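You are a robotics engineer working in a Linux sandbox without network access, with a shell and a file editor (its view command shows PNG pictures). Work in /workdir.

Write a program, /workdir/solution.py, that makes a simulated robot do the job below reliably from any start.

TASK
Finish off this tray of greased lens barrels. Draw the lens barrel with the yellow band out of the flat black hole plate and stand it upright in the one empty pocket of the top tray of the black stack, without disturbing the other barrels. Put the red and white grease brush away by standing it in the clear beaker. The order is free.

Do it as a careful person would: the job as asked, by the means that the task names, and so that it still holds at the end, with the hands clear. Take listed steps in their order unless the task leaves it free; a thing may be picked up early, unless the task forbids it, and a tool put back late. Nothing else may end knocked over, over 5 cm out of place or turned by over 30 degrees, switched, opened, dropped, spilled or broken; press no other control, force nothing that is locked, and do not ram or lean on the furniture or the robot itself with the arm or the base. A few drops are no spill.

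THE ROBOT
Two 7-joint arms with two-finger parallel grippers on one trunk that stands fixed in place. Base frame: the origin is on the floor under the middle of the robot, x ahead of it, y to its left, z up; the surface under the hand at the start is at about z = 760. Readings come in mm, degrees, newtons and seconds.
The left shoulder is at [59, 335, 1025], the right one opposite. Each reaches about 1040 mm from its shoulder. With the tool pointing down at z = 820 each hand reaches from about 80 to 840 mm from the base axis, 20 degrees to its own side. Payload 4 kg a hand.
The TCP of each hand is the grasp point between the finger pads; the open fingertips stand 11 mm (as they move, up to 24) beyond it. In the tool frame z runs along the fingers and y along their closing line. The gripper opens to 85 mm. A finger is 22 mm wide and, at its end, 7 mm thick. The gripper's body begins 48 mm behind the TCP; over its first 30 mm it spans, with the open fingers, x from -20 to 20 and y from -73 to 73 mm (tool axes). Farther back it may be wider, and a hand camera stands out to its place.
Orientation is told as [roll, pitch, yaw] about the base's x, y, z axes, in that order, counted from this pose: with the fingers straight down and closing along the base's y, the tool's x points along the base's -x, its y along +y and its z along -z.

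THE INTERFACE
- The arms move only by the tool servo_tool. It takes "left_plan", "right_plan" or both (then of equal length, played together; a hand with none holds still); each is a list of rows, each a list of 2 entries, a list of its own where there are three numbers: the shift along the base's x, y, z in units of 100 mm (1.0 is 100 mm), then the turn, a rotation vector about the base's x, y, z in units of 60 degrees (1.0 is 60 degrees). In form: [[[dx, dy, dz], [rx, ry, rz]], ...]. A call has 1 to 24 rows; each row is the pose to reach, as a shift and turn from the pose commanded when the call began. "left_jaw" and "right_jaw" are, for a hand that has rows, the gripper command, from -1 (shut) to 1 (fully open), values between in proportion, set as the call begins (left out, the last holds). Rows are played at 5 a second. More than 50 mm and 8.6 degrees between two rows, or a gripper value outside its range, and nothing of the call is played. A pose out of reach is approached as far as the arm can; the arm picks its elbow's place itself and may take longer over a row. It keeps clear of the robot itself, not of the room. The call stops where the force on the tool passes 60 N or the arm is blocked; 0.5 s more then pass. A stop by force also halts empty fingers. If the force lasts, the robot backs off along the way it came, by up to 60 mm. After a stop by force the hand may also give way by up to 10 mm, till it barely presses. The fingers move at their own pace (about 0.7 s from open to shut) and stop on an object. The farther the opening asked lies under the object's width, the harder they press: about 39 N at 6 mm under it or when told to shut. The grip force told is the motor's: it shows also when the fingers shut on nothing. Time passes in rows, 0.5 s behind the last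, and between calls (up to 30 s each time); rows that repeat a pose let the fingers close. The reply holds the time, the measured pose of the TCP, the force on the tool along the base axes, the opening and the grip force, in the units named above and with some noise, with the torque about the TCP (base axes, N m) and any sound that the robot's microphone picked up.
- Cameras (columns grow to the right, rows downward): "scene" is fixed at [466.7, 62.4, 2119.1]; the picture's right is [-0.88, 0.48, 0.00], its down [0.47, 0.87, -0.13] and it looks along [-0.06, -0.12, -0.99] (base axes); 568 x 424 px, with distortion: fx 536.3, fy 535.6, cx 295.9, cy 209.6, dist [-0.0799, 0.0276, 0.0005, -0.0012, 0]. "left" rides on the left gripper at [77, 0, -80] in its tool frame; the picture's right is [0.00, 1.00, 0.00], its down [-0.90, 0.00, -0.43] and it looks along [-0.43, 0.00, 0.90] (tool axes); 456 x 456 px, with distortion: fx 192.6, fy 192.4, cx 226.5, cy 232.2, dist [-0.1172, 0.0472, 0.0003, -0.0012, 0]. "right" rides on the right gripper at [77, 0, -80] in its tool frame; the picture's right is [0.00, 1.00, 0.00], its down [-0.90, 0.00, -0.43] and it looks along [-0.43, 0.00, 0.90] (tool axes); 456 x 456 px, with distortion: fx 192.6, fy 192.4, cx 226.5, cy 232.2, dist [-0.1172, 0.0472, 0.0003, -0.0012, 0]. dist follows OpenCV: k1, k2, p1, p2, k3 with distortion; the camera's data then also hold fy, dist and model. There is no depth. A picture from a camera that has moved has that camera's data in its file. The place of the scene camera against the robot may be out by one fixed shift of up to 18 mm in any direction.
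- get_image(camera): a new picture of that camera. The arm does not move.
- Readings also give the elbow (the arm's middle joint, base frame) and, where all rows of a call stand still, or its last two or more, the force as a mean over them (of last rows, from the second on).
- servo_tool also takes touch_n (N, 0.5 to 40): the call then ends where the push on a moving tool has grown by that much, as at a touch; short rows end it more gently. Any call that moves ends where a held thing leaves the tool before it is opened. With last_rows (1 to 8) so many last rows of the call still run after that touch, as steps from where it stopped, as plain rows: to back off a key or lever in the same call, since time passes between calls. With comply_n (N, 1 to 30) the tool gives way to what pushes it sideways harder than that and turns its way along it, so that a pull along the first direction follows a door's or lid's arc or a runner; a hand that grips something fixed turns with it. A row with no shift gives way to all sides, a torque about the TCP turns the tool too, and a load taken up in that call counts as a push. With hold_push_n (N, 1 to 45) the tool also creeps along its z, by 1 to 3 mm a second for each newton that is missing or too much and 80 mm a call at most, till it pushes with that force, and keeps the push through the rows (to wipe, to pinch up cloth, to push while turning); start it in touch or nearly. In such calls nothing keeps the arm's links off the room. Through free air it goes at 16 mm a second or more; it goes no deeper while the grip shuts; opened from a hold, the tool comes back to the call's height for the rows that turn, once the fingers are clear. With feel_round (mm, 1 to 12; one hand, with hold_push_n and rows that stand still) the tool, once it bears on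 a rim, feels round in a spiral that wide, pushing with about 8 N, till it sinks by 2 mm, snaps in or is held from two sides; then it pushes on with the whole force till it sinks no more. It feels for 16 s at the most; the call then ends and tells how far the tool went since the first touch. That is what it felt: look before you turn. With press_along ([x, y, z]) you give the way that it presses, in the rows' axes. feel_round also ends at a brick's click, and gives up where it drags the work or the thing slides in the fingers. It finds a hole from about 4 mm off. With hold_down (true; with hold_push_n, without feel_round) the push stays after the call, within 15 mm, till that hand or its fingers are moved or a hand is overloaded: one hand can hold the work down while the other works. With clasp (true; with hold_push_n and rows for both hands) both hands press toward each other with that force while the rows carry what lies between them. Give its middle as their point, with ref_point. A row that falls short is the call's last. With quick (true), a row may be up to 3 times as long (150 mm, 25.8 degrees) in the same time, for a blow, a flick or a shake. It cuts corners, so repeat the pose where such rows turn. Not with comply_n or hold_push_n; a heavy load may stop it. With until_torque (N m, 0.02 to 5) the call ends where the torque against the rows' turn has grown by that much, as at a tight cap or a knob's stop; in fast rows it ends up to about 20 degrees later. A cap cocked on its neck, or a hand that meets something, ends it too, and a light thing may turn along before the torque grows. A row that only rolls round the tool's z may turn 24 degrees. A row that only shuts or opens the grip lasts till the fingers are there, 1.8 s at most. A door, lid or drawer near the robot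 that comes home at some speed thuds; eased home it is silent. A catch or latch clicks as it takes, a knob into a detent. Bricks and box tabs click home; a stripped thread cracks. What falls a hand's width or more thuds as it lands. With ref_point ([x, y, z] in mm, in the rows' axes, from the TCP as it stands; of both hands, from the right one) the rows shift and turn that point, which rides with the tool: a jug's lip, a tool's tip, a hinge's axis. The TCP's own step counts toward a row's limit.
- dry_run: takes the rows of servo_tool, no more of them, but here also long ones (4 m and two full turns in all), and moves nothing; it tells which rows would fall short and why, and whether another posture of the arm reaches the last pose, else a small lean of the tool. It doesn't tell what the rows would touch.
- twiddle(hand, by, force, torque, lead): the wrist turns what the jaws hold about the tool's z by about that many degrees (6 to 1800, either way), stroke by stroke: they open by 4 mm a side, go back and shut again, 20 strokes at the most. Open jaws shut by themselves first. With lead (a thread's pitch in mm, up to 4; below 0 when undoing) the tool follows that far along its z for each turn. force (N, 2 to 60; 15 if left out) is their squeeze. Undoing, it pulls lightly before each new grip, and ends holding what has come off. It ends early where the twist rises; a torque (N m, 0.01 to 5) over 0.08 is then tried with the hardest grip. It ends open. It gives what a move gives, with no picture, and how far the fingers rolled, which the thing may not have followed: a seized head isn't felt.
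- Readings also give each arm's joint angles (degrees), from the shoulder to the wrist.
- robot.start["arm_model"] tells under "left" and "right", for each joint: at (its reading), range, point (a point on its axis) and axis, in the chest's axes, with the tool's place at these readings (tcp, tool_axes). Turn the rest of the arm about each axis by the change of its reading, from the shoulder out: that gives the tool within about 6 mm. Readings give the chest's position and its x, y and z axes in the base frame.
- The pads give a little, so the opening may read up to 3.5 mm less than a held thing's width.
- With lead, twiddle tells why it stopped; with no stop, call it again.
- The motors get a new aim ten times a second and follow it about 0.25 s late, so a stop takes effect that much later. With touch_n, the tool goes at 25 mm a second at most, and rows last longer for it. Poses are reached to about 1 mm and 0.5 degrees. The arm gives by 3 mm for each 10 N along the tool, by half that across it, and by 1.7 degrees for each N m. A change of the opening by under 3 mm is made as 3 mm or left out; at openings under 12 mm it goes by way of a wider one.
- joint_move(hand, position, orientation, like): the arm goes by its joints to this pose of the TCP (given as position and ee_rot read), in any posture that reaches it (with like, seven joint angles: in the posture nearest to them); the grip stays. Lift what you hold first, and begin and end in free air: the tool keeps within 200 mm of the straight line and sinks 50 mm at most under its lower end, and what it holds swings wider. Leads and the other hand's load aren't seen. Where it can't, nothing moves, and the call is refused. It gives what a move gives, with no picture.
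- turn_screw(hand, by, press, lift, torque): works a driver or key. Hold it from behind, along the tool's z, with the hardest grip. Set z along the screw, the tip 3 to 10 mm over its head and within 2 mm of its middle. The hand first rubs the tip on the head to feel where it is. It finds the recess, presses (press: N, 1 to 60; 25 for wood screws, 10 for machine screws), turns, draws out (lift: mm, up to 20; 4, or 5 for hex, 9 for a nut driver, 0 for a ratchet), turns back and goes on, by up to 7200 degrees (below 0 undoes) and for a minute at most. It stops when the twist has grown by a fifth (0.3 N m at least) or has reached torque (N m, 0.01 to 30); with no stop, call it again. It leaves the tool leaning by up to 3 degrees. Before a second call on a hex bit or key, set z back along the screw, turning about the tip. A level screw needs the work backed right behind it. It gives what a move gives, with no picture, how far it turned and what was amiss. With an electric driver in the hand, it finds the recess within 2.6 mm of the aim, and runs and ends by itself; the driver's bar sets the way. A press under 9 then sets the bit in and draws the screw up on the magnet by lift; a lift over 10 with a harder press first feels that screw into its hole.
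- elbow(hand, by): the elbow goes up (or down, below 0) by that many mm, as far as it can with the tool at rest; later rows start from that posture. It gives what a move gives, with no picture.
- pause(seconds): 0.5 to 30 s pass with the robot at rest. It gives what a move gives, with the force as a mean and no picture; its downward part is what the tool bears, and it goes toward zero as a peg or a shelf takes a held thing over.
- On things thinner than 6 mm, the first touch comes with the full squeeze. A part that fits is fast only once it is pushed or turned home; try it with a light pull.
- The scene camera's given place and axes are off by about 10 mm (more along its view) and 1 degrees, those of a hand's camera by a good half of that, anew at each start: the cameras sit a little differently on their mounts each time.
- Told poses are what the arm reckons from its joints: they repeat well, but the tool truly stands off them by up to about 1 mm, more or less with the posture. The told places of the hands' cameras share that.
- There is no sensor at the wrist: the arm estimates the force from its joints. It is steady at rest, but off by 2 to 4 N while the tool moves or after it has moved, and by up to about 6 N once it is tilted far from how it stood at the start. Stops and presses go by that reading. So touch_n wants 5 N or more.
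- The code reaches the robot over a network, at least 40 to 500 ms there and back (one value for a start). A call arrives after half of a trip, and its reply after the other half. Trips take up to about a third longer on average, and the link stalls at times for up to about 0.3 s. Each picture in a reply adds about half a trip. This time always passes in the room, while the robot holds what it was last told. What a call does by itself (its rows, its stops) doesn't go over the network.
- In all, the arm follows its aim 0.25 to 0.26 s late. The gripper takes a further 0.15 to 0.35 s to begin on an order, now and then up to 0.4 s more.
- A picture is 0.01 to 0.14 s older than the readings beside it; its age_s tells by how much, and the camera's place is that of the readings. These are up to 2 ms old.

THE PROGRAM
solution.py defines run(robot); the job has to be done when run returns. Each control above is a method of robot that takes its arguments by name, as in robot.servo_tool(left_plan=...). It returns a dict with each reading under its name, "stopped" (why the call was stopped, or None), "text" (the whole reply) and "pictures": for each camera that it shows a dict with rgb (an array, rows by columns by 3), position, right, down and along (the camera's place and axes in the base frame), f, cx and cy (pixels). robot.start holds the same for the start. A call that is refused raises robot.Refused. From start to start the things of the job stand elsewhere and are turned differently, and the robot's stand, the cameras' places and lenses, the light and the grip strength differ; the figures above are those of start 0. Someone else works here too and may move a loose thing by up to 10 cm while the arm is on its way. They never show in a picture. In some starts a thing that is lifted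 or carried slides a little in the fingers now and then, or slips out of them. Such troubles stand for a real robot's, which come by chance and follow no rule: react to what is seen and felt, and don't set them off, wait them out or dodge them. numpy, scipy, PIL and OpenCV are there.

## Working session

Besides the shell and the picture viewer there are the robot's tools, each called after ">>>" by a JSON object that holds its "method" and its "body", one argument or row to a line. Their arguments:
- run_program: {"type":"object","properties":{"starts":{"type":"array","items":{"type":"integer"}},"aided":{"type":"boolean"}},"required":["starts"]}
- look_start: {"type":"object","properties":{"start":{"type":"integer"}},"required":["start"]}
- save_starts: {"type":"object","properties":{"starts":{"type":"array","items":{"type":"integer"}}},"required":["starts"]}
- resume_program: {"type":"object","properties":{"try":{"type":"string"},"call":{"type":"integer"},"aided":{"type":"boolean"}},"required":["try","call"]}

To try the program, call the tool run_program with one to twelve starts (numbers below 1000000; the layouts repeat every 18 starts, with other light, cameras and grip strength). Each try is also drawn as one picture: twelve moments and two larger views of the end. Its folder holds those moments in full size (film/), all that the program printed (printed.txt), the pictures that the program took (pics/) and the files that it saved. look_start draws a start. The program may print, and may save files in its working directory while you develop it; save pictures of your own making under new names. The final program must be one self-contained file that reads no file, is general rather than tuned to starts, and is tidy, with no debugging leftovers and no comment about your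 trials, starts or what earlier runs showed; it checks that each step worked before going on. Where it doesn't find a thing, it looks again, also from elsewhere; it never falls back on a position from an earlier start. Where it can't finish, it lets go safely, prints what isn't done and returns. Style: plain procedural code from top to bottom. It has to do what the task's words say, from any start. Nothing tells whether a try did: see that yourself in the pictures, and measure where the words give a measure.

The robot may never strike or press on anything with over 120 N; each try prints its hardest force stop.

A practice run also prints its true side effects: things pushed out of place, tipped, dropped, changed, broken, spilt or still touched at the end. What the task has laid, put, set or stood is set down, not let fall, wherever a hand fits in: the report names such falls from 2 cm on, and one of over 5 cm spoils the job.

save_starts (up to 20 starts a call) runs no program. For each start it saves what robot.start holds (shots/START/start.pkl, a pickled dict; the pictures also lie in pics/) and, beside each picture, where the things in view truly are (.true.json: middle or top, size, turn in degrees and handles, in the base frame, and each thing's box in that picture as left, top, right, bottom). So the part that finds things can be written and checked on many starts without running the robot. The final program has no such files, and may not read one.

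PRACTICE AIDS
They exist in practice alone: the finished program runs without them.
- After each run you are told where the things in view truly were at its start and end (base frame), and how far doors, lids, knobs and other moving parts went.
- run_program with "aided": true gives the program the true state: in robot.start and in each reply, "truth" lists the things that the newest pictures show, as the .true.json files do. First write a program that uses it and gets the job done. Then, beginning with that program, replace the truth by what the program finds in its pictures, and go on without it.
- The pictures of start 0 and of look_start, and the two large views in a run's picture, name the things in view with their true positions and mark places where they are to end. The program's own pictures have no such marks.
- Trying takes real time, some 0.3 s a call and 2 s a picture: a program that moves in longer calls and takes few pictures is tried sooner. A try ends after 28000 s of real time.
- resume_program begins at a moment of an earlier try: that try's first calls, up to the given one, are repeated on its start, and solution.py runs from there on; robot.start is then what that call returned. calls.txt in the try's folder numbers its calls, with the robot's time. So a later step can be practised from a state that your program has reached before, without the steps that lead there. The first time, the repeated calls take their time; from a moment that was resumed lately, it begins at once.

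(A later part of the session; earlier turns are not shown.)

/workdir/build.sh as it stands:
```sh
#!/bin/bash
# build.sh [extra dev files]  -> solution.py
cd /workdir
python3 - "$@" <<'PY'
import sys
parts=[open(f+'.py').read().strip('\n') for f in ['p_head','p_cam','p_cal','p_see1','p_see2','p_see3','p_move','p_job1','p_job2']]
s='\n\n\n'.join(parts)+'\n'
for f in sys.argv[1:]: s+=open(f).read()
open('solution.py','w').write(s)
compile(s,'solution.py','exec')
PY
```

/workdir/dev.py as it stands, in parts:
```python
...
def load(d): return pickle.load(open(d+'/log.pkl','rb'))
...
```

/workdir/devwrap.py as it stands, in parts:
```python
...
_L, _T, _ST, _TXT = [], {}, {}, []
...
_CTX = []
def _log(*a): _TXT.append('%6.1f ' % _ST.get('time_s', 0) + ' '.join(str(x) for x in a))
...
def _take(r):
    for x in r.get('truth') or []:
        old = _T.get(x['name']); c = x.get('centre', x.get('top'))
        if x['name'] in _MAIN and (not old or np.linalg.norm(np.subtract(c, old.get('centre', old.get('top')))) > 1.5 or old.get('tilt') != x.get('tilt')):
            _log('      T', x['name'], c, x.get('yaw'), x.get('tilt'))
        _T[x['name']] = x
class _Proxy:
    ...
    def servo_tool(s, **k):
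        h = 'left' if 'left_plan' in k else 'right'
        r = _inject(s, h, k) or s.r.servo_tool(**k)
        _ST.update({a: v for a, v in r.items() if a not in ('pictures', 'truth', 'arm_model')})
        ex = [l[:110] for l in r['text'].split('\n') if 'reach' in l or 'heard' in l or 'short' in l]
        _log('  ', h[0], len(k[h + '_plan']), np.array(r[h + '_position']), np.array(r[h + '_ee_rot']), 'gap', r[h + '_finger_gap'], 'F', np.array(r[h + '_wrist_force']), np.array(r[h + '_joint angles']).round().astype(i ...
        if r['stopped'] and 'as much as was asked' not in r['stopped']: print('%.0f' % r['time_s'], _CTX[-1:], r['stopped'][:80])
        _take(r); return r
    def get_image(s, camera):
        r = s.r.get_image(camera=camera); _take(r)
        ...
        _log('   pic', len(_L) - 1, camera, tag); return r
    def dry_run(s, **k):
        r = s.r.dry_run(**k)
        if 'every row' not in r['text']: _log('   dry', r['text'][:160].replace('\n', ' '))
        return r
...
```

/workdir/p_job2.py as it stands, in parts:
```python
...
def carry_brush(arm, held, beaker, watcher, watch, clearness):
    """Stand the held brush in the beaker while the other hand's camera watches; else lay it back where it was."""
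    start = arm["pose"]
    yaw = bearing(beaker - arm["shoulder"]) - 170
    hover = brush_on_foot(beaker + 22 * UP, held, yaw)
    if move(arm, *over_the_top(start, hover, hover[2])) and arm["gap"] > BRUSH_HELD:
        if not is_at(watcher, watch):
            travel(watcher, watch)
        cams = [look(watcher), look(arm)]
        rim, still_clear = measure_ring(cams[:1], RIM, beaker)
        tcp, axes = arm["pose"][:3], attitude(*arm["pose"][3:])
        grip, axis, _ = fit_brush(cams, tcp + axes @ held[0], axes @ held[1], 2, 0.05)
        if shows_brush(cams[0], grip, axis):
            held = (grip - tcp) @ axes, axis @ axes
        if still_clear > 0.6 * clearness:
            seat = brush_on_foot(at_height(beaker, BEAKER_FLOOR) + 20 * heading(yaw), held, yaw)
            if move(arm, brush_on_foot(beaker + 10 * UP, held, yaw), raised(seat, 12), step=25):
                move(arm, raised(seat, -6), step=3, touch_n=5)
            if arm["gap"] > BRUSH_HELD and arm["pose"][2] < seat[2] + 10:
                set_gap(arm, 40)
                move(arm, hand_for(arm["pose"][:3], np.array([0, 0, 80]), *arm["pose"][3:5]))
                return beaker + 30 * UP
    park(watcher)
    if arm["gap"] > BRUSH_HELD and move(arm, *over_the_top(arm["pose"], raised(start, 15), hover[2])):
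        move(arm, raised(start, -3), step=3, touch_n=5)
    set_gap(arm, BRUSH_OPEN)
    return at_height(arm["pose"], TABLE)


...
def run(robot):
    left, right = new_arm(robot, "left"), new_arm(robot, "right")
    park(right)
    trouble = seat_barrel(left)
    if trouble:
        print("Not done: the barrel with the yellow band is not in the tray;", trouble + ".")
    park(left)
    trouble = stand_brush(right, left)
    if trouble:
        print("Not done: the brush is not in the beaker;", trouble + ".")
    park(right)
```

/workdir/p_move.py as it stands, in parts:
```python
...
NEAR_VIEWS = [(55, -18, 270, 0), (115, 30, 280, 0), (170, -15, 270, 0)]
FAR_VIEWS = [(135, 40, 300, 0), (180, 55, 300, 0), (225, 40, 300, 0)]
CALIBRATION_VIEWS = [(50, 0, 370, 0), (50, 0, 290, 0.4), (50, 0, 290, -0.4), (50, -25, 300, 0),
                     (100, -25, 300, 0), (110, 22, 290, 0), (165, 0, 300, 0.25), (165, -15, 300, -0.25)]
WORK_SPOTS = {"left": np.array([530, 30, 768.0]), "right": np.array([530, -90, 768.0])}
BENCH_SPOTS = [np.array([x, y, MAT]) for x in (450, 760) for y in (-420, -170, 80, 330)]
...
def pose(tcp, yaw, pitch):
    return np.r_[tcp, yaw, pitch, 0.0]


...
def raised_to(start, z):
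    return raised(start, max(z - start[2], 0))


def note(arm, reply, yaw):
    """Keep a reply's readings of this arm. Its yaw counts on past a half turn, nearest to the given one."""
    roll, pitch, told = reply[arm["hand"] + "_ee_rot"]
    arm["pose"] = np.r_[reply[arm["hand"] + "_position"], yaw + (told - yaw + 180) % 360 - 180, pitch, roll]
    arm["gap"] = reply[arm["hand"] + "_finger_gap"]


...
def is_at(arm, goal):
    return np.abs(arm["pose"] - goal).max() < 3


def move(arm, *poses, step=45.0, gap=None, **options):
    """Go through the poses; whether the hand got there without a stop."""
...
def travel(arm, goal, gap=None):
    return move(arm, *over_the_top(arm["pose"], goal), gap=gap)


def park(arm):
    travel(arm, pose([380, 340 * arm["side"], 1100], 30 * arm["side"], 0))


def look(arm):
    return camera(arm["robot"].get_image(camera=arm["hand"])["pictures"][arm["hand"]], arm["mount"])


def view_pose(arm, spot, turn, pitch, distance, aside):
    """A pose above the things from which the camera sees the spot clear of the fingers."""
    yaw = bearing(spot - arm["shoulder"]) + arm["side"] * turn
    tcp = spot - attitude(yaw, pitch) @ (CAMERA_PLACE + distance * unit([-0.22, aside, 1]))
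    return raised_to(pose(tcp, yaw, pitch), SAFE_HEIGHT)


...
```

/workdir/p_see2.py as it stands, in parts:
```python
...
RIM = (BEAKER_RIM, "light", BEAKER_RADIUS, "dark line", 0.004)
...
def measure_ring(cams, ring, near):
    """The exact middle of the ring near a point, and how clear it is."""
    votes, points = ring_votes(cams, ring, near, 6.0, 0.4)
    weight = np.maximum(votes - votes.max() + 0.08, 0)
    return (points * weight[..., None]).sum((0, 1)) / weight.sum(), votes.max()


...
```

```bash
cd /workdir && cut -c1-230 runs/010_start1/log.txt | grep -v "find_rings"
```

```text
   0.0       T sample lens barrel [484.0, 44.0, 790.0] -90.0 0
   0.0       T front right pocket [488.0, 167.0, 854.0] -77.0 None
   0.0       T grease brush [434.0, -211.0, 764.0] 65.0 0
   0.0       T beaker [750.0, -170.0, 764.0] -90.0 None
   1.6    r 5 [ 379.7 -340.1 1100. ] [ -0.2   0.1 -30. ] gap 85.3 F [ 2.5 -1.2 -0.5] [-61   5 -64  94   5  84 147]  
   1.6 > seat_barrel
   1.6 > calibrate
   3.4    l 5 [ 527.    29.3 1048.7] [-0.1  0.2 17. ] gap 85.3 F [ 0.3 -0.3 -0.6] [ 21  37 -26  56  15  89 121]  
   3.4    pic 0 left calibrate
   5.3    l 4 [579.3 -65.2 979.8] [ 0.2  0.  16.9] gap 85.3 F [-0.9 -0.2 -0.1] [ 31  55 -23  33  19  94 119]  
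   5.3    pic 1 left calibrate
   7.6    l 6 [516.3 136.5 980.5] [-0.1 -0.2 17.4] gap 85.3 F [ 0.9 -0.7 -0.2] [  6  31 -28  81  15  72 128]  
   7.6    pic 2 left calibrate
   9.7    l 5 [455.2   6.1 980.1] [  0.  -25.3  16.9] gap 85.3 F [ 0.4 -0.9  1. ] [ 39  26 -21  93  39  61  87]  
   9.7    pic 3 left calibrate
  12.4    l 8 [499.8 -41.9 979.8] [  0.  -24.4  67.1] gap 85.3 F [-0.2  1.1  0.6] [ 48  49 -10  49  28  96  58]  
  12.4    pic 4 left calibrate
  15.1    l 8 [550.3 117.8 980.6] [ 0.2 21.7 77.1] gap 85.3 F [ 0.4 -1.6  0.4] [ -3  36 -24  76  -8  69  89]  
  15.1    pic 5 left calibrate
  18.0    l 9 [573.3  88.1 979.5] [ -0.2   0.1 132.1] gap 85.3 F [-0.6  0.4  0.5] [24 38 -2 64  2 78 22]  
  18.0    pic 6 left calibrate
  20.2    l 5 [503.  -46.1 979.5] [  0.  -15.  132.2] gap 85.3 F [-1.   0.4  0.6] [ 41  56  -1  32   3 108   7]  
  20.2    pic 7 left calibrate
  20.2   mount [0.81, 2.08, 9.81, 0.14, 0.51, 0.31]
  20.2  = find_barrel  [[483.69, 44.03, 789.01], [0.0, 0.0, 1.0]] cpu 0.97
  25.7    l 8 [ 539.6  209.7 1072.6] [  0.1 -15.2 155.7] gap 85.3 F [ 0.5 -0.9  0.9] [ 17  38   3  49   1 108  11]  
  25.7    pic 8 left seat_barrel
  28.9    l 11 [ 491.9  330.8 1048.1] [ -0.2  30.1 100.9] gap 85.3 F [ 1.3 -1.3 -0.8] [-35  20 -20  91 -24  74 103]  
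  28.9    pic 9 left seat_barrel
  32.1    l 11 [ 482.8  195.2 1069.5] [  0.2 -18.1  41.2] gap 85.3 F [ 0.7 -0.5  0.4] [  7  16 -30  89  26  75  97]  
  32.1    pic 10 left seat_barrel
  32.1  = measure_ring (872.0, 'light') [[488.49, 165.99, 872.0], 0.92] cpu 0.01
  32.1  = find_tray  {'pocket': [488.49, 165.99, 872.0], 'tops': 'array(18, 3)'} cpu 0.38
  32.1  = plan_barrel  {'cost': 0.0, 'take': [483.69, 44.03, 815.01, 30.0, 0.0, 0.0], 'held': [0.0, 0.0, 26.0], 'upright': 0.0, 'lean': None, 'pitch': 0.0, 'place': [488.49, 165.99, 872.0], 'yaw': 30} cpu 0.03
  32.1 > take_barrel
  36.1    l 8 [483.9  44.4 852.4] [-0.1  0.1 29.9] gap 38.2 F [ 1.1 -1.   0.5] [ 15  43 -31  88  25  56  96]  
  36.1    pic 11 left take_barrel
  36.1  = fit_barrel [[484.65, 44.04, 789.01], [0.0, 0.0, 1.0], 0.89]
  36.1  = shows_barrel True
  39.4    l 11 [484.3  43.9 815.4] [-0.1  0.1 29.9] gap 38.2 F [ 0.6 -1.5  1.5] [ 16  46 -30  90  27  51  95]  
  41.0    l 1 [484.3  43.9 815.6] [-0.1  0.1 29.9] gap 23.8 F [ 0.9 -1.4  1.6] [ 16  46 -30  90  27  51  95]  
  41.0  = take_barrel  True cpu 0.04
  41.0 > carry_barrel
  41.0    pic 12 left carry_barrel
  41.0  = see_held_barrel  [-2.09, -0.67, 17.18, -7.01] cpu 0.02
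  43.5    l 7 [524.  137.8 939.7] [ 0.  -0.3 30.4] gap 23.8 F [-0.9 -2.4  0.3] [  2  36 -34  84  21  67 110]  
  43.5       T sample lens barrel [523.0, 138.0, 914.0] -90.0 0
  43.5    pic 13 left carry_barrel
  43.5  = see_held_barrel  [-2.46, -0.51, 18.13, -5.16] cpu 0.02
  43.5  = measure_ring (872.0, 'light') [[488.17, 166.11, 872.0], 0.94] cpu 0.00
  43.5 > lower_barrel
  45.4    l 4 [487.7 166.1 923.5] [ 0.   0.2 29.8] gap 23.8 F [ 0.3 -3.1  1.6] [ -2  32 -36  94  20  61 111]  
  45.4       T sample lens barrel [487.0, 166.0, 898.0] -90.0 0
  48.0    l 9 [488.2 165.5 897.4] [ 0.   0.2 29.8] gap 23.8 F [ 0.4 -1.8  1.6] [ -2  34 -35  96  22  57 110] stopped in row 9 (left hand): the force on the tool changed by as much as was asked; the c 
  48.0       T sample lens barrel [487.0, 165.0, 872.0] -90.0 0
  48.0  = lower_barrel  True cpu 0.01
  48.0  = carry_barrel  True cpu 0.08
  49.4    l 1 [488.2 165.5 897.4] [ 0.   0.2 29.8] gap 37.4 F [ 0.2 -1.8  1. ] [ -2  34 -35  96  22  57 110]  
  51.3    l 6 [ 455.6  144.5 1052.1] [ -0.2 -17.8  33.7] gap 37.4 F [ 2.8 -0.1 -0.1] [ 10  16 -36  93  28  72  94]  
  51.3    pic 14 left seat_barrel
  54.7    l 11 [ 481.8  276.8 1031. ] [-0.3 30.  93.2] gap 37.4 F [ 1.8 -1.3 -0.5] [-34  21 -27  94 -22  71 102]  
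  54.7    pic 15 left seat_barrel
  58.0    l 11 [ 512.2  149.4 1052.8] [  0.2 -15.2 148.4] gap 37.4 F [ 1.3 -0.4  0.7] [ 24  37   1  55   2 103   9]  
  58.0    pic 16 left seat_barrel
  58.0  = find_barrel  [[487.47, 165.11, 870.46], [0.0, 0.0, 1.0]] cpu 0.21
  58.0  = seat_barrel  None cpu 4.21
  62.7    l 17 [ 379.9  340.  1100. ] [-0.2  0.  30. ] gap 37.4 F [ 1.1 -0.5  0.4] [ -9   1  -7  95   0  83 152]  
  62.7 > stand_brush
  62.7 > calibrate
  65.1    r 8 [ 527.3  -88.  1049.2] [ -0.2  -0.1 -22.6] gap 85.3 F [1.4 0.9 0.9] [  3  39 -53  64  31  90 109]  
  65.1    pic 17 right calibrate
  67.0    r 4 [ 507.5 -195.   980.5] [  0.1   0.1 -22.5] gap 85.3 F [ 1.7  0.1 -0.5] [-16  36 -56  86  30  75 115]  
  67.0    pic 18 right calibrate
  69.5    r 6 [587.7   0.3 979.4] [ -0.1   0.2 -22.6] gap 85.3 F [ 0.9 -0.1  1. ] [ 17  54 -47  45  36  92 109]  
  69.5    pic 19 right calibrate
  71.7    r 5 [457.4 -60.4 980.5] [  0.4 -25.6 -22.4] gap 85.3 F [ 1.   3.4 -0.4] [ 18  27 -45  98  50  66  76]  
  71.7    pic 20 right calibrate
  74.4    r 8 [506.  -14.2 979.6] [ -0.3 -24.7 -72.4] gap 85.3 F [ 0.3  1.5 -0.5] [ 34  47 -30  57  40  97  48]  
  74.4    pic 21 right calibrate
  77.0    r 8 [ 542.4 -179.5  980.2] [  0.   22.2 -82.6] gap 85.3 F [ 2.2 -0.9  2.3] [-24  39 -50  82   8  66  77]  
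  77.0    pic 22 right calibrate
  79.9    r 9 [470.7 -47.  980.3] [   0.3   -0.2 -137.6] gap 85.3 F [-0.1  0.  -0.3] [ 19  31 -26  80  14  72  -4]  
  79.9    pic 23 right calibrate
  82.1    r 5 [ 607.4 -116.2  979.2] [  -0.3  -15.1 -137.4] gap 85.3 F [1.3 0.5 1. ] [ 19  58 -19  30  20 109  15]  
  82.1    pic 24 right calibrate
  82.1   mount [4.63, -7.01, 0.12, 0.46, 0.18, -0.03]
  82.1  = find_brush  [[439.43, -196.77, 765.35], [0.42, 0.91, 0.01]] cpu 2.35
  88.4    r 9 [ 698.6 -312.4 1009.8] [  -0.3   40.2 -123.9] gap 85.3 F [1.7 0.6 0. ] [-40  47 -51  72  -1  53  63]  
  88.4    pic 25 right stand_brush
  91.1    r 8 [ 602.3 -226.2  979.9] [   0.    54.8 -168.4] gap 85.3 F [-0.7  3.3 -0.9] [-20  23 -39 129 -28 -26  35]  
  91.1    pic 26 right stand_brush
  94.5    r 8 [ 658.1 -107.7 1008.9] [  0.2  40.1 146.3] gap 85.3 F [-0.7  1.9  0.5] [  25   40  -24   74 -121  -71   82]  
  94.5    pic 27 right stand_brush
  94.5  = measure_ring (854.0, 'light') [[748.29, -168.17, 854.0], 0.69] cpu 0.04
  94.5  = find_beaker  [748.29, -168.17, 854.0] cpu 0.29
  99.2    r 22 [ 501.1 -237.7 1059.6] [   0.3   17.8 -110.8] gap 85.3 F [ 1.2 -0.3  1.5] [ -28   76 -136   90 -107 -117  175]  ['right hand out of reach, approached as far as the arm can: row 15 (row 15: joint 6, 7 at its end (1 i
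 102.9    l 15 [ 657.7   -3.1 1005.4] [  0.6  49.9 119.1] gap 37.4 F [ 1.6 -1.5  0.1] [  7  35 -12  88 -57  34  89]  
 102.9    pic 28 left stand_brush
 102.9  = measure_ring (854.0, 'light') [[750.28, -170.08, 854.0], 0.83] cpu 0.01
 102.9 > take_brush
 105.1    r 6 [ 438.7 -197.5  915.4] [   0.     0.4 -115. ] gap 20.5 F [ 0.  -0.1  0.8] [ -24   72 -107  105 -112 -100  159]  
 105.1    pic 29 right take_brush
 105.1  = fit_brush [[440.19, -195.72, 765.35], [0.43, 0.9, 0.01], 0.58]
 105.1  = shows_brush True
 107.1    r 4 [ 440.8 -195.9  825.5] [  -0.2    0.2 -115.5] gap 20.5 F [-0.2  1.1  1.1] [ -24   80  -99  111 -102  -94  156]  
 107.1    pic 30 right take_brush
 107.1  = fit_brush [[440.28, -196.31, 765.35], [0.42, 0.91, 0.01], 0.65]
 107.1  = shows_brush True
 111.6    r 17 [ 440.2 -196.5  785.1] [  -0.1    0.2 -115.1] gap 20.5 F [ 0.2 -0.3  0.3] [-24  84 -95 113 -98 -92 156] stopped in row 17 (right hand): the force on the tool changed by as much as was asked; the 
 112.8    r 2 [ 440.2 -196.5  785.1] [  -0.1    0.3 -115.1] gap 20.5 F [ 0.3 -0.3 -0.1] [-24  84 -95 113 -98 -92 156]  
 114.8    r 1 [ 440.2 -196.5  785.4] [  -0.1    0.3 -115.1] gap 8.3 F [ 1.2  0.2 -0.6] [-24  84 -95 113 -98 -92 156]  
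 114.8  = take_brush  [[0.13, 0.03, 20.05], [1.0, -0.0, -0.0]] cpu 0.15
 114.8 > carry_brush
 118.7    r 16 [ 780.8 -154.7  994.7] [   0.    63.6 -156.3] gap 8.3 F [-1.   2.1 -1. ] [ -31   84 -100   98  -48  -56  123]  
 118.7       T grease brush [792.0, -151.0, 973.0] 24.0 63
 118.7       T grease brush [792.0, -151.0, 972.0] 24.0 64
 118.7    pic 31 left carry_brush
 118.7    pic 32 right carry_brush
 118.7  = measure_ring (854.0, 'light') [[750.03, -170.42, 854.0], 0.74] cpu 0.01
 118.7  = fit_brush [[796.72, -147.61, 986.85], [0.4, 0.19, 0.9], 0.47]
 118.7  = shows_brush True
 121.5    r 6 [ 762.1 -159.7  892.9] [   0.4   64.3 -155.9] gap 8.3 F [-0.4  0.4 -1.8] [-33  96 -94 104 -32 -56 117]  
 121.5       T grease brush [774.0, -156.0, 871.0] 24.0 64
 123.5    r 7 [ 762.3 -159.8  881. ] [  -0.3   64.1 -156.9] gap 8.3 F [-0.3  2.3 -1.3] [-33  97 -94 104 -31 -56 117] stopped in row 7 (right hand): the force on the tool changed by as much as was asked; the  
 123.5       T grease brush [774.0, -156.0, 859.0] 23.0 64
 124.8    r 1 [ 762.3 -159.8  881. ] [  -0.3   64.1 -156.9] gap 40.7 F [-0.4  2.4 -1.7] [-33  97 -94 104 -31 -56 117]  
 124.8       T grease brush [773.0, -157.0, 854.0] 24.0 58
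 126.1    r 3 [ 696.3 -187.6  916.2] [  -0.2   64.1 -156.9] gap 40.7 F [ 1.   0.9 -0.3] [-39  93 -96 118 -34 -63 113]  
 126.1  = carry_brush  [748.29, -168.17, 884.0] cpu 0.15
 130.0    l 15 [ 379.6  340.9 1099.8] [-0.3  0.1 29.9] gap 37.4 F [ 0.7 -1.5 -0.3] [-12   1  -9  95   0  83 152]  
 135.7    r 9 [ 671.6 -293.8 1038.8] [   0.1   40.1 -121.3] gap 40.7 F [ 0.2 -1.1  0.2] [-42  43 -52  75  -3  55  64]  
 135.7    pic 33 right stand_brush
 138.4    r 8 [ 571.9 -210.3  995.7] [  -0.2   55.2 -166.8] gap 40.7 F [-1.5  1.2 -2.9] [-25  20 -46 132 -31 -26  36]  
 138.4    pic 34 right stand_brush
 141.8    r 8 [ 623.4  -91.5 1039.3] [  0.   39.8 148.5] gap 40.7 F [-0.3  1.4 -1.3] [  24   36  -31   76 -120  -75   81]  
 141.8    pic 35 right stand_brush
 141.8  = find_brush  [[779.13, -152.36, 866.32], [0.48, 0.22, 0.85]] cpu 0.86
 141.8  = measure_ring (854.0, 'light') [[748.36, -167.82, 854.0], 0.55] cpu 0.04
 141.8  = find_beaker  [748.36, -167.82, 854.0] cpu 0.28
 141.8  = stand_brush  None cpu 5.26
 147.1    r 22 [ 483.9 -232.3 1073.8] [  -0.1   17.4 -108.6] gap 40.7 F [ 2.4 -0.4 -0.3] [ -28   74 -137   89 -110 -117  175]  ['right hand out of reach, approached as far as the arm can: row 14 (row 14: joint 6, 7 at its end (1 i
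```

View /workdir/runs/010_start1/film.png

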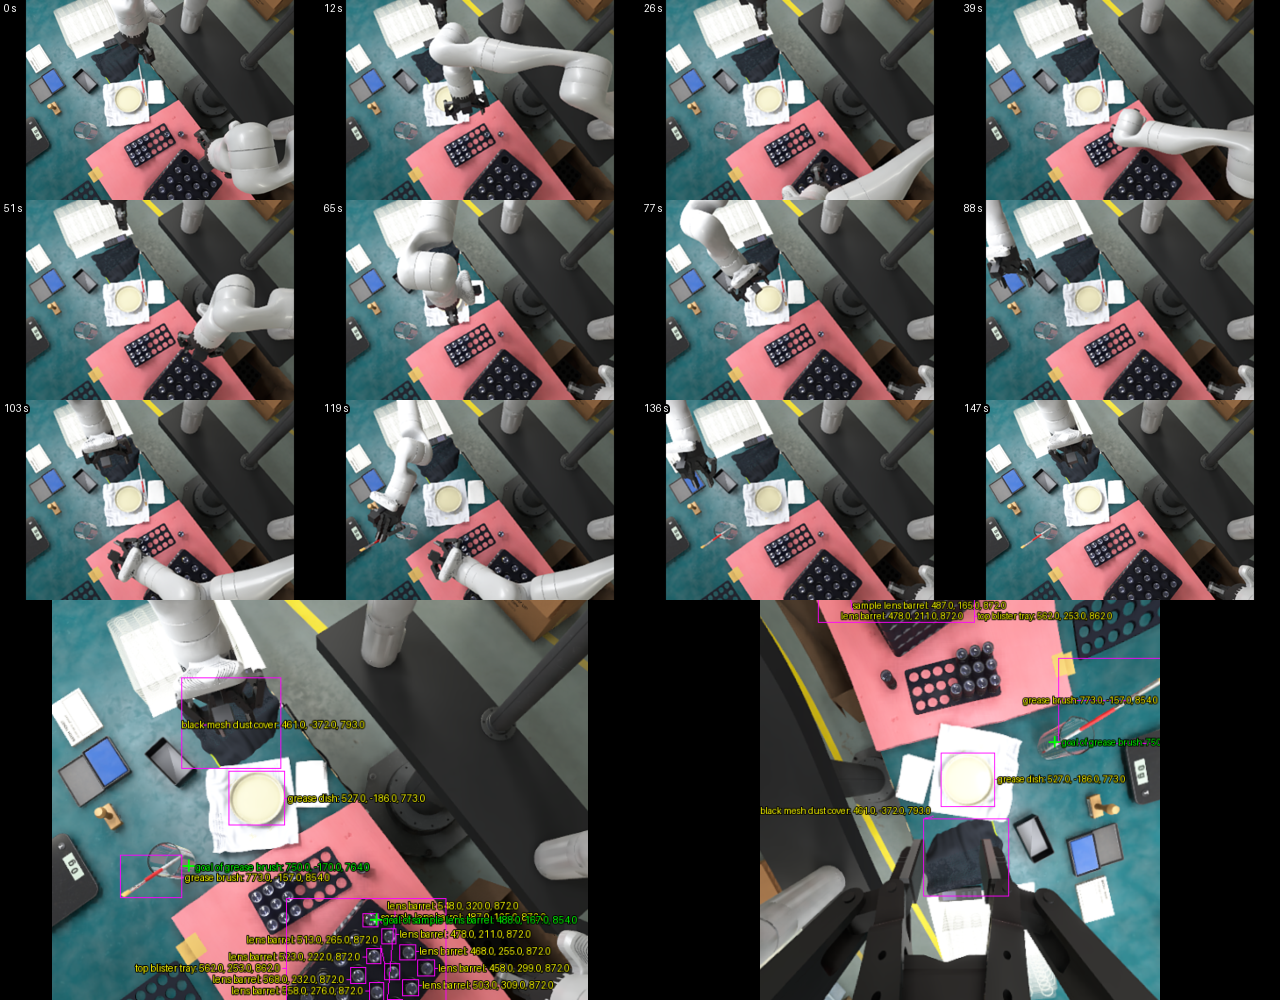

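```bash
cd /workdir && for d in runs/006_start12 runs/006_start15 runs/007_start100; do grep "move right" $d/log.txt | tail -12 | sed -E 's/.*-> (\[[^]]*\]) (\[[^]]*\]).* t [0-9.]+ (\[[^]]*\]).*/\1 \2 \3/' | sed -n '1p;3,6p;9,12p'; echo; done; python3 - <<'EOF'
import pickle
for i in range(18):
    s=pickle.load(open(f'/workdir/shots/{i}/start.pkl','rb'))
    print(i,s['left_position'],[round(x) for x in s['left_joint angles']],s['right_position'],[round(x) for x in s['right_joint angles']],s['chest position'])
EOF
```

```text
[491.4, -195.9, 786.7] [-0.3, 0.3, -115.1] [  4.  42. -20. 104.  21.  38.  29.]
[490.6, -195.6, 980.9] [-0.3, 0.3, -115.1] [ -1.  25. -27.  90.  12.  68.  37.]
[758.3, -261.0, 951.0] [0.1, 40.1, -155.1] [-16.  40. -24.  85.  -4.  21.  30.]
[655.5, -117.3, 908.3] [0.6, 54.8, -154.1] [ -4.  39. -28. 118.  -9. -28.  26.]
[857.3, -118.2, 996.8] [-2.7, 79.9, -157.5] [-12.  58. -38.  88.  13. -34.  22.]
[865.2, -114.5, 899.0] [-1.1, 73.9, -155.5] [-10.  65. -34.  84.  14. -32.  22.]
[865.8, -113.5, 887.4] [-0.6, 73.9, -155.5] [ -9.  66. -33.  84.  14. -34.  23.]
[865.9, -113.7, 887.6] [-0.6, 73.8, -155.5] [ -9.  66. -33.  84.  14. -34.  23.]
[795.6, -146.6, 909.2] [-0.6, 73.8, -155.5] [-14.  59. -34. 101.  14. -42.  23.]

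[441.3, -194.8, 786.6] [0.4, 0.0, -115.0] [  6.  38. -20. 114.  23.  32.  24.]
[440.7, -196.0, 980.6] [0.1, 0.0, -115.0] [ -3.  19. -29.  99.  10.  65.  36.]
[645.2, -310.1, 951.7] [0.2, 40.2, -156.7] [-32.  30. -34. 108. -16.  12.  45.]
[548.5, -162.1, 907.9] [0.2, 54.9, -156.4] [-14.  35. -38. 139. -12. -44.  28.]
[749.1, -170.2, 997.9] [-0.1, 79.9, -156.4] [-22.  51. -41. 112.  12. -48.  26.]
[758.1, -165.2, 899.0] [-1.2, 74.0, -157.9] [-18.  60. -36. 109.  12. -49.  27.]
[758.6, -166.4, 887.8] [-0.1, 74.5, -156.9] [-18.  62. -36. 109.  13. -51.  29.]
[758.6, -166.6, 887.8] [-0.3, 74.5, -157.1] [-18.  62. -36. 109.  13. -51.  28.]
[688.0, -197.0, 910.5] [-0.3, 74.4, -157.1] [-23.  56. -36. 123.  14. -58.  28.]

[441.3, -195.1, 786.6] [0.1, 0.3, -114.9] [  7.  37. -17. 114.  20.  32.  27.]
[441.3, -195.1, 980.0] [0.0, -0.1, -114.9] [  1.  19. -25.  98.   9.  65.  37.]
[646.0, -309.9, 951.1] [-0.1, 40.3, -156.6] [-32.  30. -32. 108. -21.  12.  50.]
[548.5, -162.7, 908.5] [-0.1, 54.9, -156.7] [-14.  35. -39. 139. -13. -44.  29.]
[748.8, -169.2, 997.6] [-0.9, 80.1, -157.6] [-22.  51. -42. 113.  11. -49.  26.]
[759.5, -165.5, 895.5] [0.4, 64.0, -156.2] [-16.  54. -35. 106.   3. -33.  30.]
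[759.9, -164.6, 883.5] [0.5, 64.3, -156.1] [-15.  55. -35. 106.   4. -35.  30.]
[759.8, -164.6, 883.6] [0.5, 64.3, -156.1] [-15.  55. -35. 106.   4. -35.  30.]
[693.9, -192.9, 919.1] [0.5, 64.3, -156.1] [-22.  47. -37. 119.   5. -39.  27.]

0 [422.7, 180.5, 1156.5] [-6, 14, -39, 73, 9, 96, 149] [423.3, -180.0, 1134.6] [-3, 13, -33, 77, 7, 92, 150] [0.0, 0.1, 1024.8]
1 [425.7, 174.2, 1080.7] [-1, 14, -31, 86, 7, 82, 150] [409.8, -207.0, 1106.4] [-31, 19, -69, 85, 17, 88, 142] [-0.1, 0.0, 1024.7]
2 [457.9, 45.0, 1144.2] [28, 26, -13, 56, 6, 99, 140] [413.6, -352.1, 1150.9] [115, -32, 76, 83, 32, 103, 147] [0.1, -0.1, 1024.7]
3 [445.6, 115.7, 1119.2] [10, 20, -29, 71, 10, 91, 143] [413.9, -200.7, 1138.7] [-21, 15, -55, 79, 12, 92, 148] [0.0, -0.1, 1024.9]
4 [435.3, 148.1, 1066.0] [4, 17, -30, 85, 9, 80, 146] [396.1, -233.0, 1135.6] [-43, 23, -88, 84, 24, 95, 138] [0.1, -0.1, 1024.8]
5 [405.0, 217.8, 1137.1] [-20, 10, -46, 82, 8, 91, 154] [431.7, -158.5, 1104.9] [-1, 16, -36, 80, 9, 87, 146] [-0.1, -0.1, 1024.9]
6 [440.9, 129.1, 1074.1] [2, 20, -37, 81, 12, 83, 141] [402.5, -222.6, 1126.7] [-39, 21, -81, 84, 21, 92, 140] [0.0, 0.0, 1024.8]
7 [428.9, 166.9, 1077.4] [-9, 18, -44, 85, 12, 82, 144] [358.4, -115.7, 1166.3] [35, 8, -1, 76, 0, 96, 144] [0.1, 0.0, 1024.9]
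8 [424.3, 176.8, 1139.9] [-7, 15, -41, 76, 10, 93, 148] [426.8, -170.6, 1139.9] [-2, 15, -34, 75, 8, 93, 149] [-0.0, 0.1, 1024.7]
9 [455.5, 62.7, 1108.0] [27, 23, -11, 66, 4, 91, 143] [452.1, -301.7, 1076.1] [-46, 33, -84, 87, 32, 90, 143] [0.1, -0.2, 1024.7]
10 [434.6, 148.9, 1073.8] [0, 18, -36, 83, 10, 82, 144] [424.6, -175.1, 1123.3] [-9, 16, -44, 79, 11, 90, 146] [-0.1, -0.1, 1024.7]
11 [413.1, 202.1, 1082.7] [3, 10, -20, 90, 4, 81, 156] [439.2, -135.9, 1107.8] [4, 18, -33, 76, 10, 88, 144] [0.1, 0.0, 1024.7]
12 [443.3, 121.9, 1132.2] [11, 19, -27, 70, 8, 93, 144] [420.5, -186.4, 1079.1] [-21, 19, -59, 87, 16, 83, 141] [0.2, -0.1, 1024.8]
13 [454.2, 70.5, 1121.3] [24, 23, -16, 65, 6, 93, 142] [409.0, -209.8, 1136.6] [-30, 17, -68, 80, 16, 93, 144] [0.1, -0.0, 1024.7]
14 [404.4, 219.5, 1140.6] [-38, 23, -84, 81, 23, 96, 137] [428.0, -169.9, 1145.1] [-3, 15, -37, 74, 9, 94, 148] [-0.2, -0.0, 1025.1]
15 [420.6, 185.2, 1118.5] [-8, 14, -40, 81, 9, 89, 149] [396.3, -233.0, 1124.5] [-44, 24, -89, 85, 24, 94, 137] [-0.1, -0.1, 1024.8]
16 [439.1, 136.9, 1077.6] [0, 20, -38, 81, 12, 83, 142] [426.9, -172.3, 1144.3] [-2, 14, -34, 74, 8, 94, 149] [0.1, -0.0, 1024.8]
17 [406.0, 215.9, 1151.1] [2, 8, -20, 79, 3, 93, 159] [427.8, -168.4, 1153.2] [-2, 15, -36, 72, 9, 96, 148] [0.1, 0.2, 1024.8]
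```

```bash
cd /workdir && python3 - <<'EOF'
s=open('p_move.py').read()
s=s.replace("FAR_VIEWS = [(135, 40, 300, 0), (180, 55, 300, 0), (225, 40, 300, 0)]","FAR_VIEWS = [(130, 38, 290, 0), (180, 26, 270, 0), (230, 38, 290, 0)]")
s=s.replace('''def park(arm):
    travel(arm, pose([380, 340 * arm["side"], 1100], 30 * arm["side"], 0))
''','''def park(arm):
    """Rise and go to the arm's own side, into a posture with the elbow up and the wrist unwound."""
    home = pose([450, 400 * arm["side"], 1100], 50 * arm["side"], 0)
    if is_at(arm, home):
        return
    if arm["pose"][2] < 1030:
        move(arm, raised_to(arm["pose"], 1040))
    try:
        reply = arm["robot"].joint_move(hand=arm["hand"], position=home[:3].tolist(),
                                        orientation=[0, 0, home[3]], like=HOME_JOINTS)
        note(arm, reply, home[3])
    except arm["robot"].Refused:
        move(arm, home)
''')
s=s.replace("WORK_SPOTS =","HOME_JOINTS = [-10, 12, 0, 88, 0, 80, 140]\nWORK_SPOTS =",1)
open('p_move.py','w').write(s)
s=open('p_job2.py').read()
s=s.replace("""        rim, still_clear = measure_ring(cams[:1], RIM, beaker)""","""        beaker, still_clear = measure_ring(cams[:1], RIM, beaker)""")
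s=s.replace("""        park(watcher)
        cams = None
""","""        park(watcher)
        park(arm)
        cams = None
""")
s=s.replace("""    park(right)
    trouble = seat_barrel""","""    park(right)
    park(left)
    trouble = seat_barrel""")
open('p_job2.py','w').write(s)
s=open('devwrap.py').read()
s=s.replace("    def dry_run(s, **k):","""    def joint_move(s, **k):
        h = k['hand']
        try: r = s.r.joint_move(**k)
        except s.Refused as e: print('joint_move refused', str(e)[:150]); raise
        _ST.update({a: v for a, v in r.items() if a not in ('pictures', 'truth', 'arm_model')})
        _log('  J', h[0], np.array(r[h + '_position']), np.array(r[h + '_ee_rot']), np.array(r[h + '_joint angles']).round().astype(int), r['stopped'] or '')
        _take(r); return r
    def dry_run(s, **k):""")
s=s.replace("        _take(r); return r\n    def get_image","        if 'out of reach' in r['text']: print('%.0f' % r['time_s'], _CTX[-1:], h, 'short')\n        _take(r); return r\n    def get_image")
open('devwrap.py','w').write(s)
EOF
./build.sh devwrap.py
```

```text
(no output)
```

>>> {"method": "run_program", "body": {
  "starts": [2,12,201,908],
  "aided": true
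}}

```text
start 2: the program ran to its end; ended at 184 s after 94 calls; force stops 0; side effects: none; picture: runs/011_start2/film.png
truly, at the start (base frame, mm): sample lens barrel middle [484.0, -56.0, 790.0], turned -90.0 degrees; front right pocket top [488.0, 67.0, 854.0], turned -77.0 degrees; grease brush middle [434.0, -311.0, 764.0], turned 65.0 degrees; beaker top [750.0, -270.0, 764.0], turned -90.0 degrees; lens barrel middle [478.0, 111.0, 872.0], turned -90.0 degrees; lens barrel middle [533.0, 78.0, 872.0], turned -90.0 degrees; lens barrel middle [523.0, 122.0, 872.0], turned -90.0 degrees; lens barrel middle [468.0, 155.0, 872.0], turned -90.0 degrees; lens barrel middle [578.0, 88.0, 872.0], turned -90.0 degrees; lens barrel middle [513.0, 165.0, 872.0], turned -90.0 degrees; lens barrel middle [568.0, 132.0, 872.0], turned -90.0 degrees; lens barrel middle [458.0, 199.0, 872.0], turned -90.0 degrees; lens barrel middle [558.0, 176.0, 872.0], turned -90.0 degrees; top blister tray middle [562.0, 153.0, 862.0], turned -77.0 degrees; lens barrel middle [503.0, 209.0, 872.0], turned -90.0 degrees; greased lens barrel middle [622.0, 98.0, 872.0], turned -137.0 degrees
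truly, at the end (base frame, mm): sample lens barrel middle [488.0, 66.0, 872.0], turned -90.0 degrees; front right pocket top [488.0, 67.0, 854.0], turned -77.0 degrees; grease brush middle [775.0, -263.0, 855.0], turned 16.0 degrees; beaker top [750.0, -270.0, 764.0], turned -90.0 degrees; lens barrel middle [503.0, 209.0, 872.0], turned -90.0 degrees; lens barrel middle [458.0, 199.0, 872.0], turned -90.0 degrees; lens barrel middle [548.0, 220.0, 872.0], turned -90.0 degrees; black mesh dust cover middle [462.0, -471.0, 794.0], its own corners [[397.0, -428.0, 762.0], [358.0, -526.0, 763.0], [556.0, -570.0, 765.0], [554.0, -378.0, 762.0]], 65% lying open; greased lens barrel middle [592.0, 230.0, 872.0], turned -136.0 degrees; lens barrel middle [513.0, 165.0, 872.0], turned -90.0 degrees; lens barrel middle [468.0, 155.0, 872.0], turned -90.0 degrees; greased lens barrel middle [637.0, 240.0, 872.0], turned 154.0 degrees; lens barrel middle [558.0, 176.0, 872.0], turned -90.0 degrees; greased lens barrel middle [602.0, 186.0, 872.0], turned -128.0 degrees; grease dish middle [527.0, -286.0, 773.0], turned -90.0 degrees; top blister tray middle [562.0, 153.0, 862.0], turned -77.0 degrees
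truly, parts that move: loupe case lid turns from 0 (shut) to 100 (open) degrees: -0 at the start, -0 to -0 on the way, -0 at the end
t 184 pics 36 takes 1/1

start 12: the program ran to its end; ended at 698 s after 325 calls; force stops 0; side effects: none; picture: runs/011_start12/film.png
truly, at the start (base frame, mm): sample lens barrel middle [534.0, 44.0, 790.0], turned -90.0 degrees; front right pocket top [538.0, 167.0, 854.0], turned -77.0 degrees; grease brush middle [484.0, -211.0, 764.0], turned 65.0 degrees; beaker top [858.0, -118.0, 764.0], turned -77.0 degrees; lens barrel middle [528.0, 211.0, 872.0], turned -90.0 degrees; lens barrel middle [583.0, 178.0, 872.0], turned -90.0 degrees; lens barrel middle [518.0, 255.0, 872.0], turned -90.0 degrees; lens barrel middle [573.0, 222.0, 872.0], turned -90.0 degrees; folded white wipe middle [457.0, -141.0, 765.0], its own corners [[461.0, -79.0, 761.0], [454.0, -79.0, 762.0], [450.0, -81.0, 763.0], [461.0, -83.0, 764.0]], 28% lying open; lens barrel middle [563.0, 265.0, 872.0], turned -90.0 degrees; lens barrel middle [508.0, 299.0, 872.0], turned -90.0 degrees; lens barrel middle [628.0, 188.0, 872.0], turned -90.0 degrees; lens barrel middle [618.0, 232.0, 872.0], turned -90.0 degrees; lens barrel middle [553.0, 309.0, 872.0], turned -90.0 degrees; lens barrel middle [608.0, 276.0, 872.0], turned -90.0 degrees; top blister tray middle [612.0, 253.0, 862.0], turned -77.0 degrees
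truly, at the end (base frame, mm): sample lens barrel middle [573.0, 125.0, 790.0], turned -79.0 degrees; front right pocket top [538.0, 167.0, 854.0], turned -77.0 degrees; grease brush middle [941.0, -101.0, 764.0], turned 56.0 degrees; beaker top [858.0, -118.0, 764.0], turned -77.0 degrees; lens barrel middle [508.0, 299.0, 872.0], turned -90.0 degrees; lens barrel middle [553.0, 309.0, 872.0], turned -90.0 degrees; lens barrel middle [518.0, 255.0, 872.0], turned -90.0 degrees; lens barrel middle [598.0, 320.0, 872.0], turned -90.0 degrees; lens barrel middle [563.0, 265.0, 872.0], turned -90.0 degrees; lens barrel middle [608.0, 276.0, 872.0], turned -90.0 degrees; lens barrel middle [528.0, 211.0, 872.0], turned -90.0 degrees; greased lens barrel middle [642.0, 330.0, 872.0], turned -136.0 degrees; lens barrel middle [573.0, 222.0, 872.0], turned -90.0 degrees; black mesh dust cover middle [512.0, -371.0, 794.0], its own corners [[447.0, -328.0, 762.0], [408.0, -426.0, 763.0], [606.0, -470.0, 765.0], [604.0, -278.0, 762.0]], 65% lying open; clear tray cover middle [519.0, -609.0, 858.0], turned -100.0 degrees; top blister tray middle [612.0, 253.0, 862.0], turned -77.0 degrees
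truly, parts that move: loupe case lid turns from 0 (shut) to 100 (open) degrees: -0 at the start, -0 to -0 on the way, -0 at the end; bench scale tare button slides from 0 (shut) to 2 (open) mm: -0 at the start, -0 to -0 on the way, -0 at the end
72 ['carry_barrel'] stopped in row 7 (left hand): the held thing left the tool; the commanded pose i
83 ['seat_barrel'] left short
132 ['seat_barrel'] left short
146 ['seat_barrel'] left short
Not done: the barrel with the yellow band is not in the tray; it was not found.
156 [] left short
238 ['carry_brush'] stopped in row 16 (right hand): the held thing left the tool; the commanded pose
285 ['take_brush'] right short
301 ['stand_brush'] right short
308 ['stand_brush'] right short
332 ['take_brush'] right short
348 ['stand_brush'] right short
354 ['stand_brush'] right short
379 ['take_brush'] right short
394 ['stand_brush'] right short
401 ['stand_brush'] right short
426 ['take_brush'] right short
441 ['stand_brush'] right short
448 ['stand_brush'] right short
472 ['take_brush'] right short
488 ['stand_brush'] right short
494 ['stand_brush'] right short
519 ['take_brush'] right short
534 ['stand_brush'] right short
541 ['stand_brush'] right short
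566 ['take_brush'] right short
581 ['stand_brush'] right short
588 ['stand_brush'] right short
612 ['take_brush'] right short
628 ['stand_brush'] right short
634 ['stand_brush'] right short
659 ['take_brush'] right short
674 ['stand_brush'] right short
681 ['stand_brush'] right short
Not done: the brush is not in the beaker; every attempt failed.
t 698 pics 120 takes 1/10

start 201: the program ran to its end; ended at 195 s after 94 calls; force stops 0; side effects: none; picture: runs/011_start201/film.png
truly, at the start (base frame, mm): sample lens barrel middle [484.0, 44.0, 790.0], turned -90.0 degrees; front right pocket top [488.0, 167.0, 854.0], turned -77.0 degrees; grease brush middle [434.0, -211.0, 764.0], turned 65.0 degrees; beaker top [803.0, -165.0, 764.0], turned 170.0 degrees; lens barrel middle [478.0, 211.0, 872.0], turned -90.0 degrees; lens barrel middle [468.0, 255.0, 872.0], turned -90.0 degrees; lens barrel middle [533.0, 178.0, 872.0], turned -90.0 degrees; lens barrel middle [523.0, 222.0, 872.0], turned -90.0 degrees; lens barrel middle [513.0, 265.0, 872.0], turned -90.0 degrees; lens barrel middle [458.0, 299.0, 872.0], turned -90.0 degrees; lens barrel middle [578.0, 188.0, 872.0], turned -90.0 degrees; lens barrel middle [568.0, 232.0, 872.0], turned -90.0 degrees; lens barrel middle [503.0, 309.0, 872.0], turned -90.0 degrees; lens barrel middle [558.0, 276.0, 872.0], turned -90.0 degrees; top blister tray middle [562.0, 253.0, 862.0], turned -77.0 degrees; lens barrel middle [548.0, 320.0, 872.0], turned -90.0 degrees
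truly, at the end (base frame, mm): sample lens barrel middle [488.0, 165.0, 872.0], turned -78.0 degrees; front right pocket top [488.0, 167.0, 854.0], turned -77.0 degrees; grease brush middle [828.0, -156.0, 854.0], turned 22.0 degrees; beaker top [803.0, -165.0, 764.0], turned 170.0 degrees; lens barrel middle [458.0, 299.0, 872.0], turned -90.0 degrees; lens barrel middle [503.0, 309.0, 872.0], turned -90.0 degrees; lens barrel middle [548.0, 320.0, 872.0], turned -90.0 degrees; lens barrel middle [468.0, 255.0, 872.0], turned -90.0 degrees; lens barrel middle [513.0, 265.0, 872.0], turned -90.0 degrees; greased lens barrel middle [592.0, 330.0, 872.0], turned -136.0 degrees; lens barrel middle [558.0, 276.0, 872.0], turned -90.0 degrees; greased lens barrel middle [602.0, 286.0, 872.0], turned -128.0 degrees; lens barrel middle [478.0, 211.0, 872.0], turned -90.0 degrees; lens barrel middle [523.0, 222.0, 872.0], turned -90.0 degrees; greased lens barrel middle [637.0, 340.0, 872.0], turned 154.0 degrees; top blister tray middle [562.0, 253.0, 862.0], turned -77.0 degrees
t 195 pics 36 takes 1/1

start 908: the program ran to its end; ended at 249 s after 154 calls; force stops 0; side effects: none; picture: runs/011_start908/film.png
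truly, at the start (base frame, mm): sample lens barrel middle [484.0, 44.0, 790.0], turned -90.0 degrees; front right pocket top [488.0, 167.0, 854.0], turned -77.0 degrees; grease brush middle [434.0, -211.0, 764.0], turned 65.0 degrees; beaker top [750.0, -170.0, 764.0], turned -90.0 degrees; lens barrel middle [478.0, 211.0, 872.0], turned -90.0 degrees; lens barrel middle [533.0, 178.0, 872.0], turned -90.0 degrees; lens barrel middle [523.0, 222.0, 872.0], turned -90.0 degrees; lens barrel middle [468.0, 255.0, 872.0], turned -90.0 degrees; lens barrel middle [578.0, 188.0, 872.0], turned -90.0 degrees; lens barrel middle [513.0, 265.0, 872.0], turned -90.0 degrees; lens barrel middle [568.0, 232.0, 872.0], turned -90.0 degrees; lens barrel middle [458.0, 299.0, 872.0], turned -90.0 degrees; greased lens barrel middle [622.0, 198.0, 872.0], turned -137.0 degrees; top blister tray middle [562.0, 253.0, 862.0], turned -77.0 degrees; lens barrel middle [558.0, 276.0, 872.0], turned -90.0 degrees; lens barrel middle [503.0, 309.0, 872.0], turned -90.0 degrees
truly, at the end (base frame, mm): sample lens barrel middle [487.0, 166.0, 872.0], turned -98.0 degrees; front right pocket top [488.0, 167.0, 854.0], turned -77.0 degrees; grease brush middle [774.0, -158.0, 854.0], turned 25.0 degrees; beaker top [750.0, -170.0, 764.0], turned -90.0 degrees; lens barrel middle [458.0, 299.0, 872.0], turned -90.0 degrees; lens barrel middle [503.0, 309.0, 872.0], turned -90.0 degrees; lens barrel middle [468.0, 255.0, 872.0], turned -90.0 degrees; lens barrel middle [513.0, 266.0, 872.0], turned -90.0 degrees; lens barrel middle [478.0, 212.0, 872.0], turned -90.0 degrees; lens barrel middle [523.0, 222.0, 872.0], turned -90.0 degrees; top blister tray middle [562.0, 254.0, 862.0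], turned -77.0 degrees; lens barrel middle [568.0, 232.0, 872.0], turned -90.0 degrees; black mesh dust cover middle [461.0, -372.0, 793.0], its own corners [[396.0, -328.0, 762.0], [359.0, -434.0, 762.0], [556.0, -470.0, 765.0], [555.0, -279.0, 762.0]], 66% lying open; clear tray cover middle [469.0, -609.0, 858.0], turned -100.0 degrees; stacked blister tray middle [562.0, 253.0, 842.0], turned -77.0 degrees; clear tray cover middle [469.0, -609.0, 850.0], turned -100.0 degrees
t 249 pics 54 takes 4/1
```

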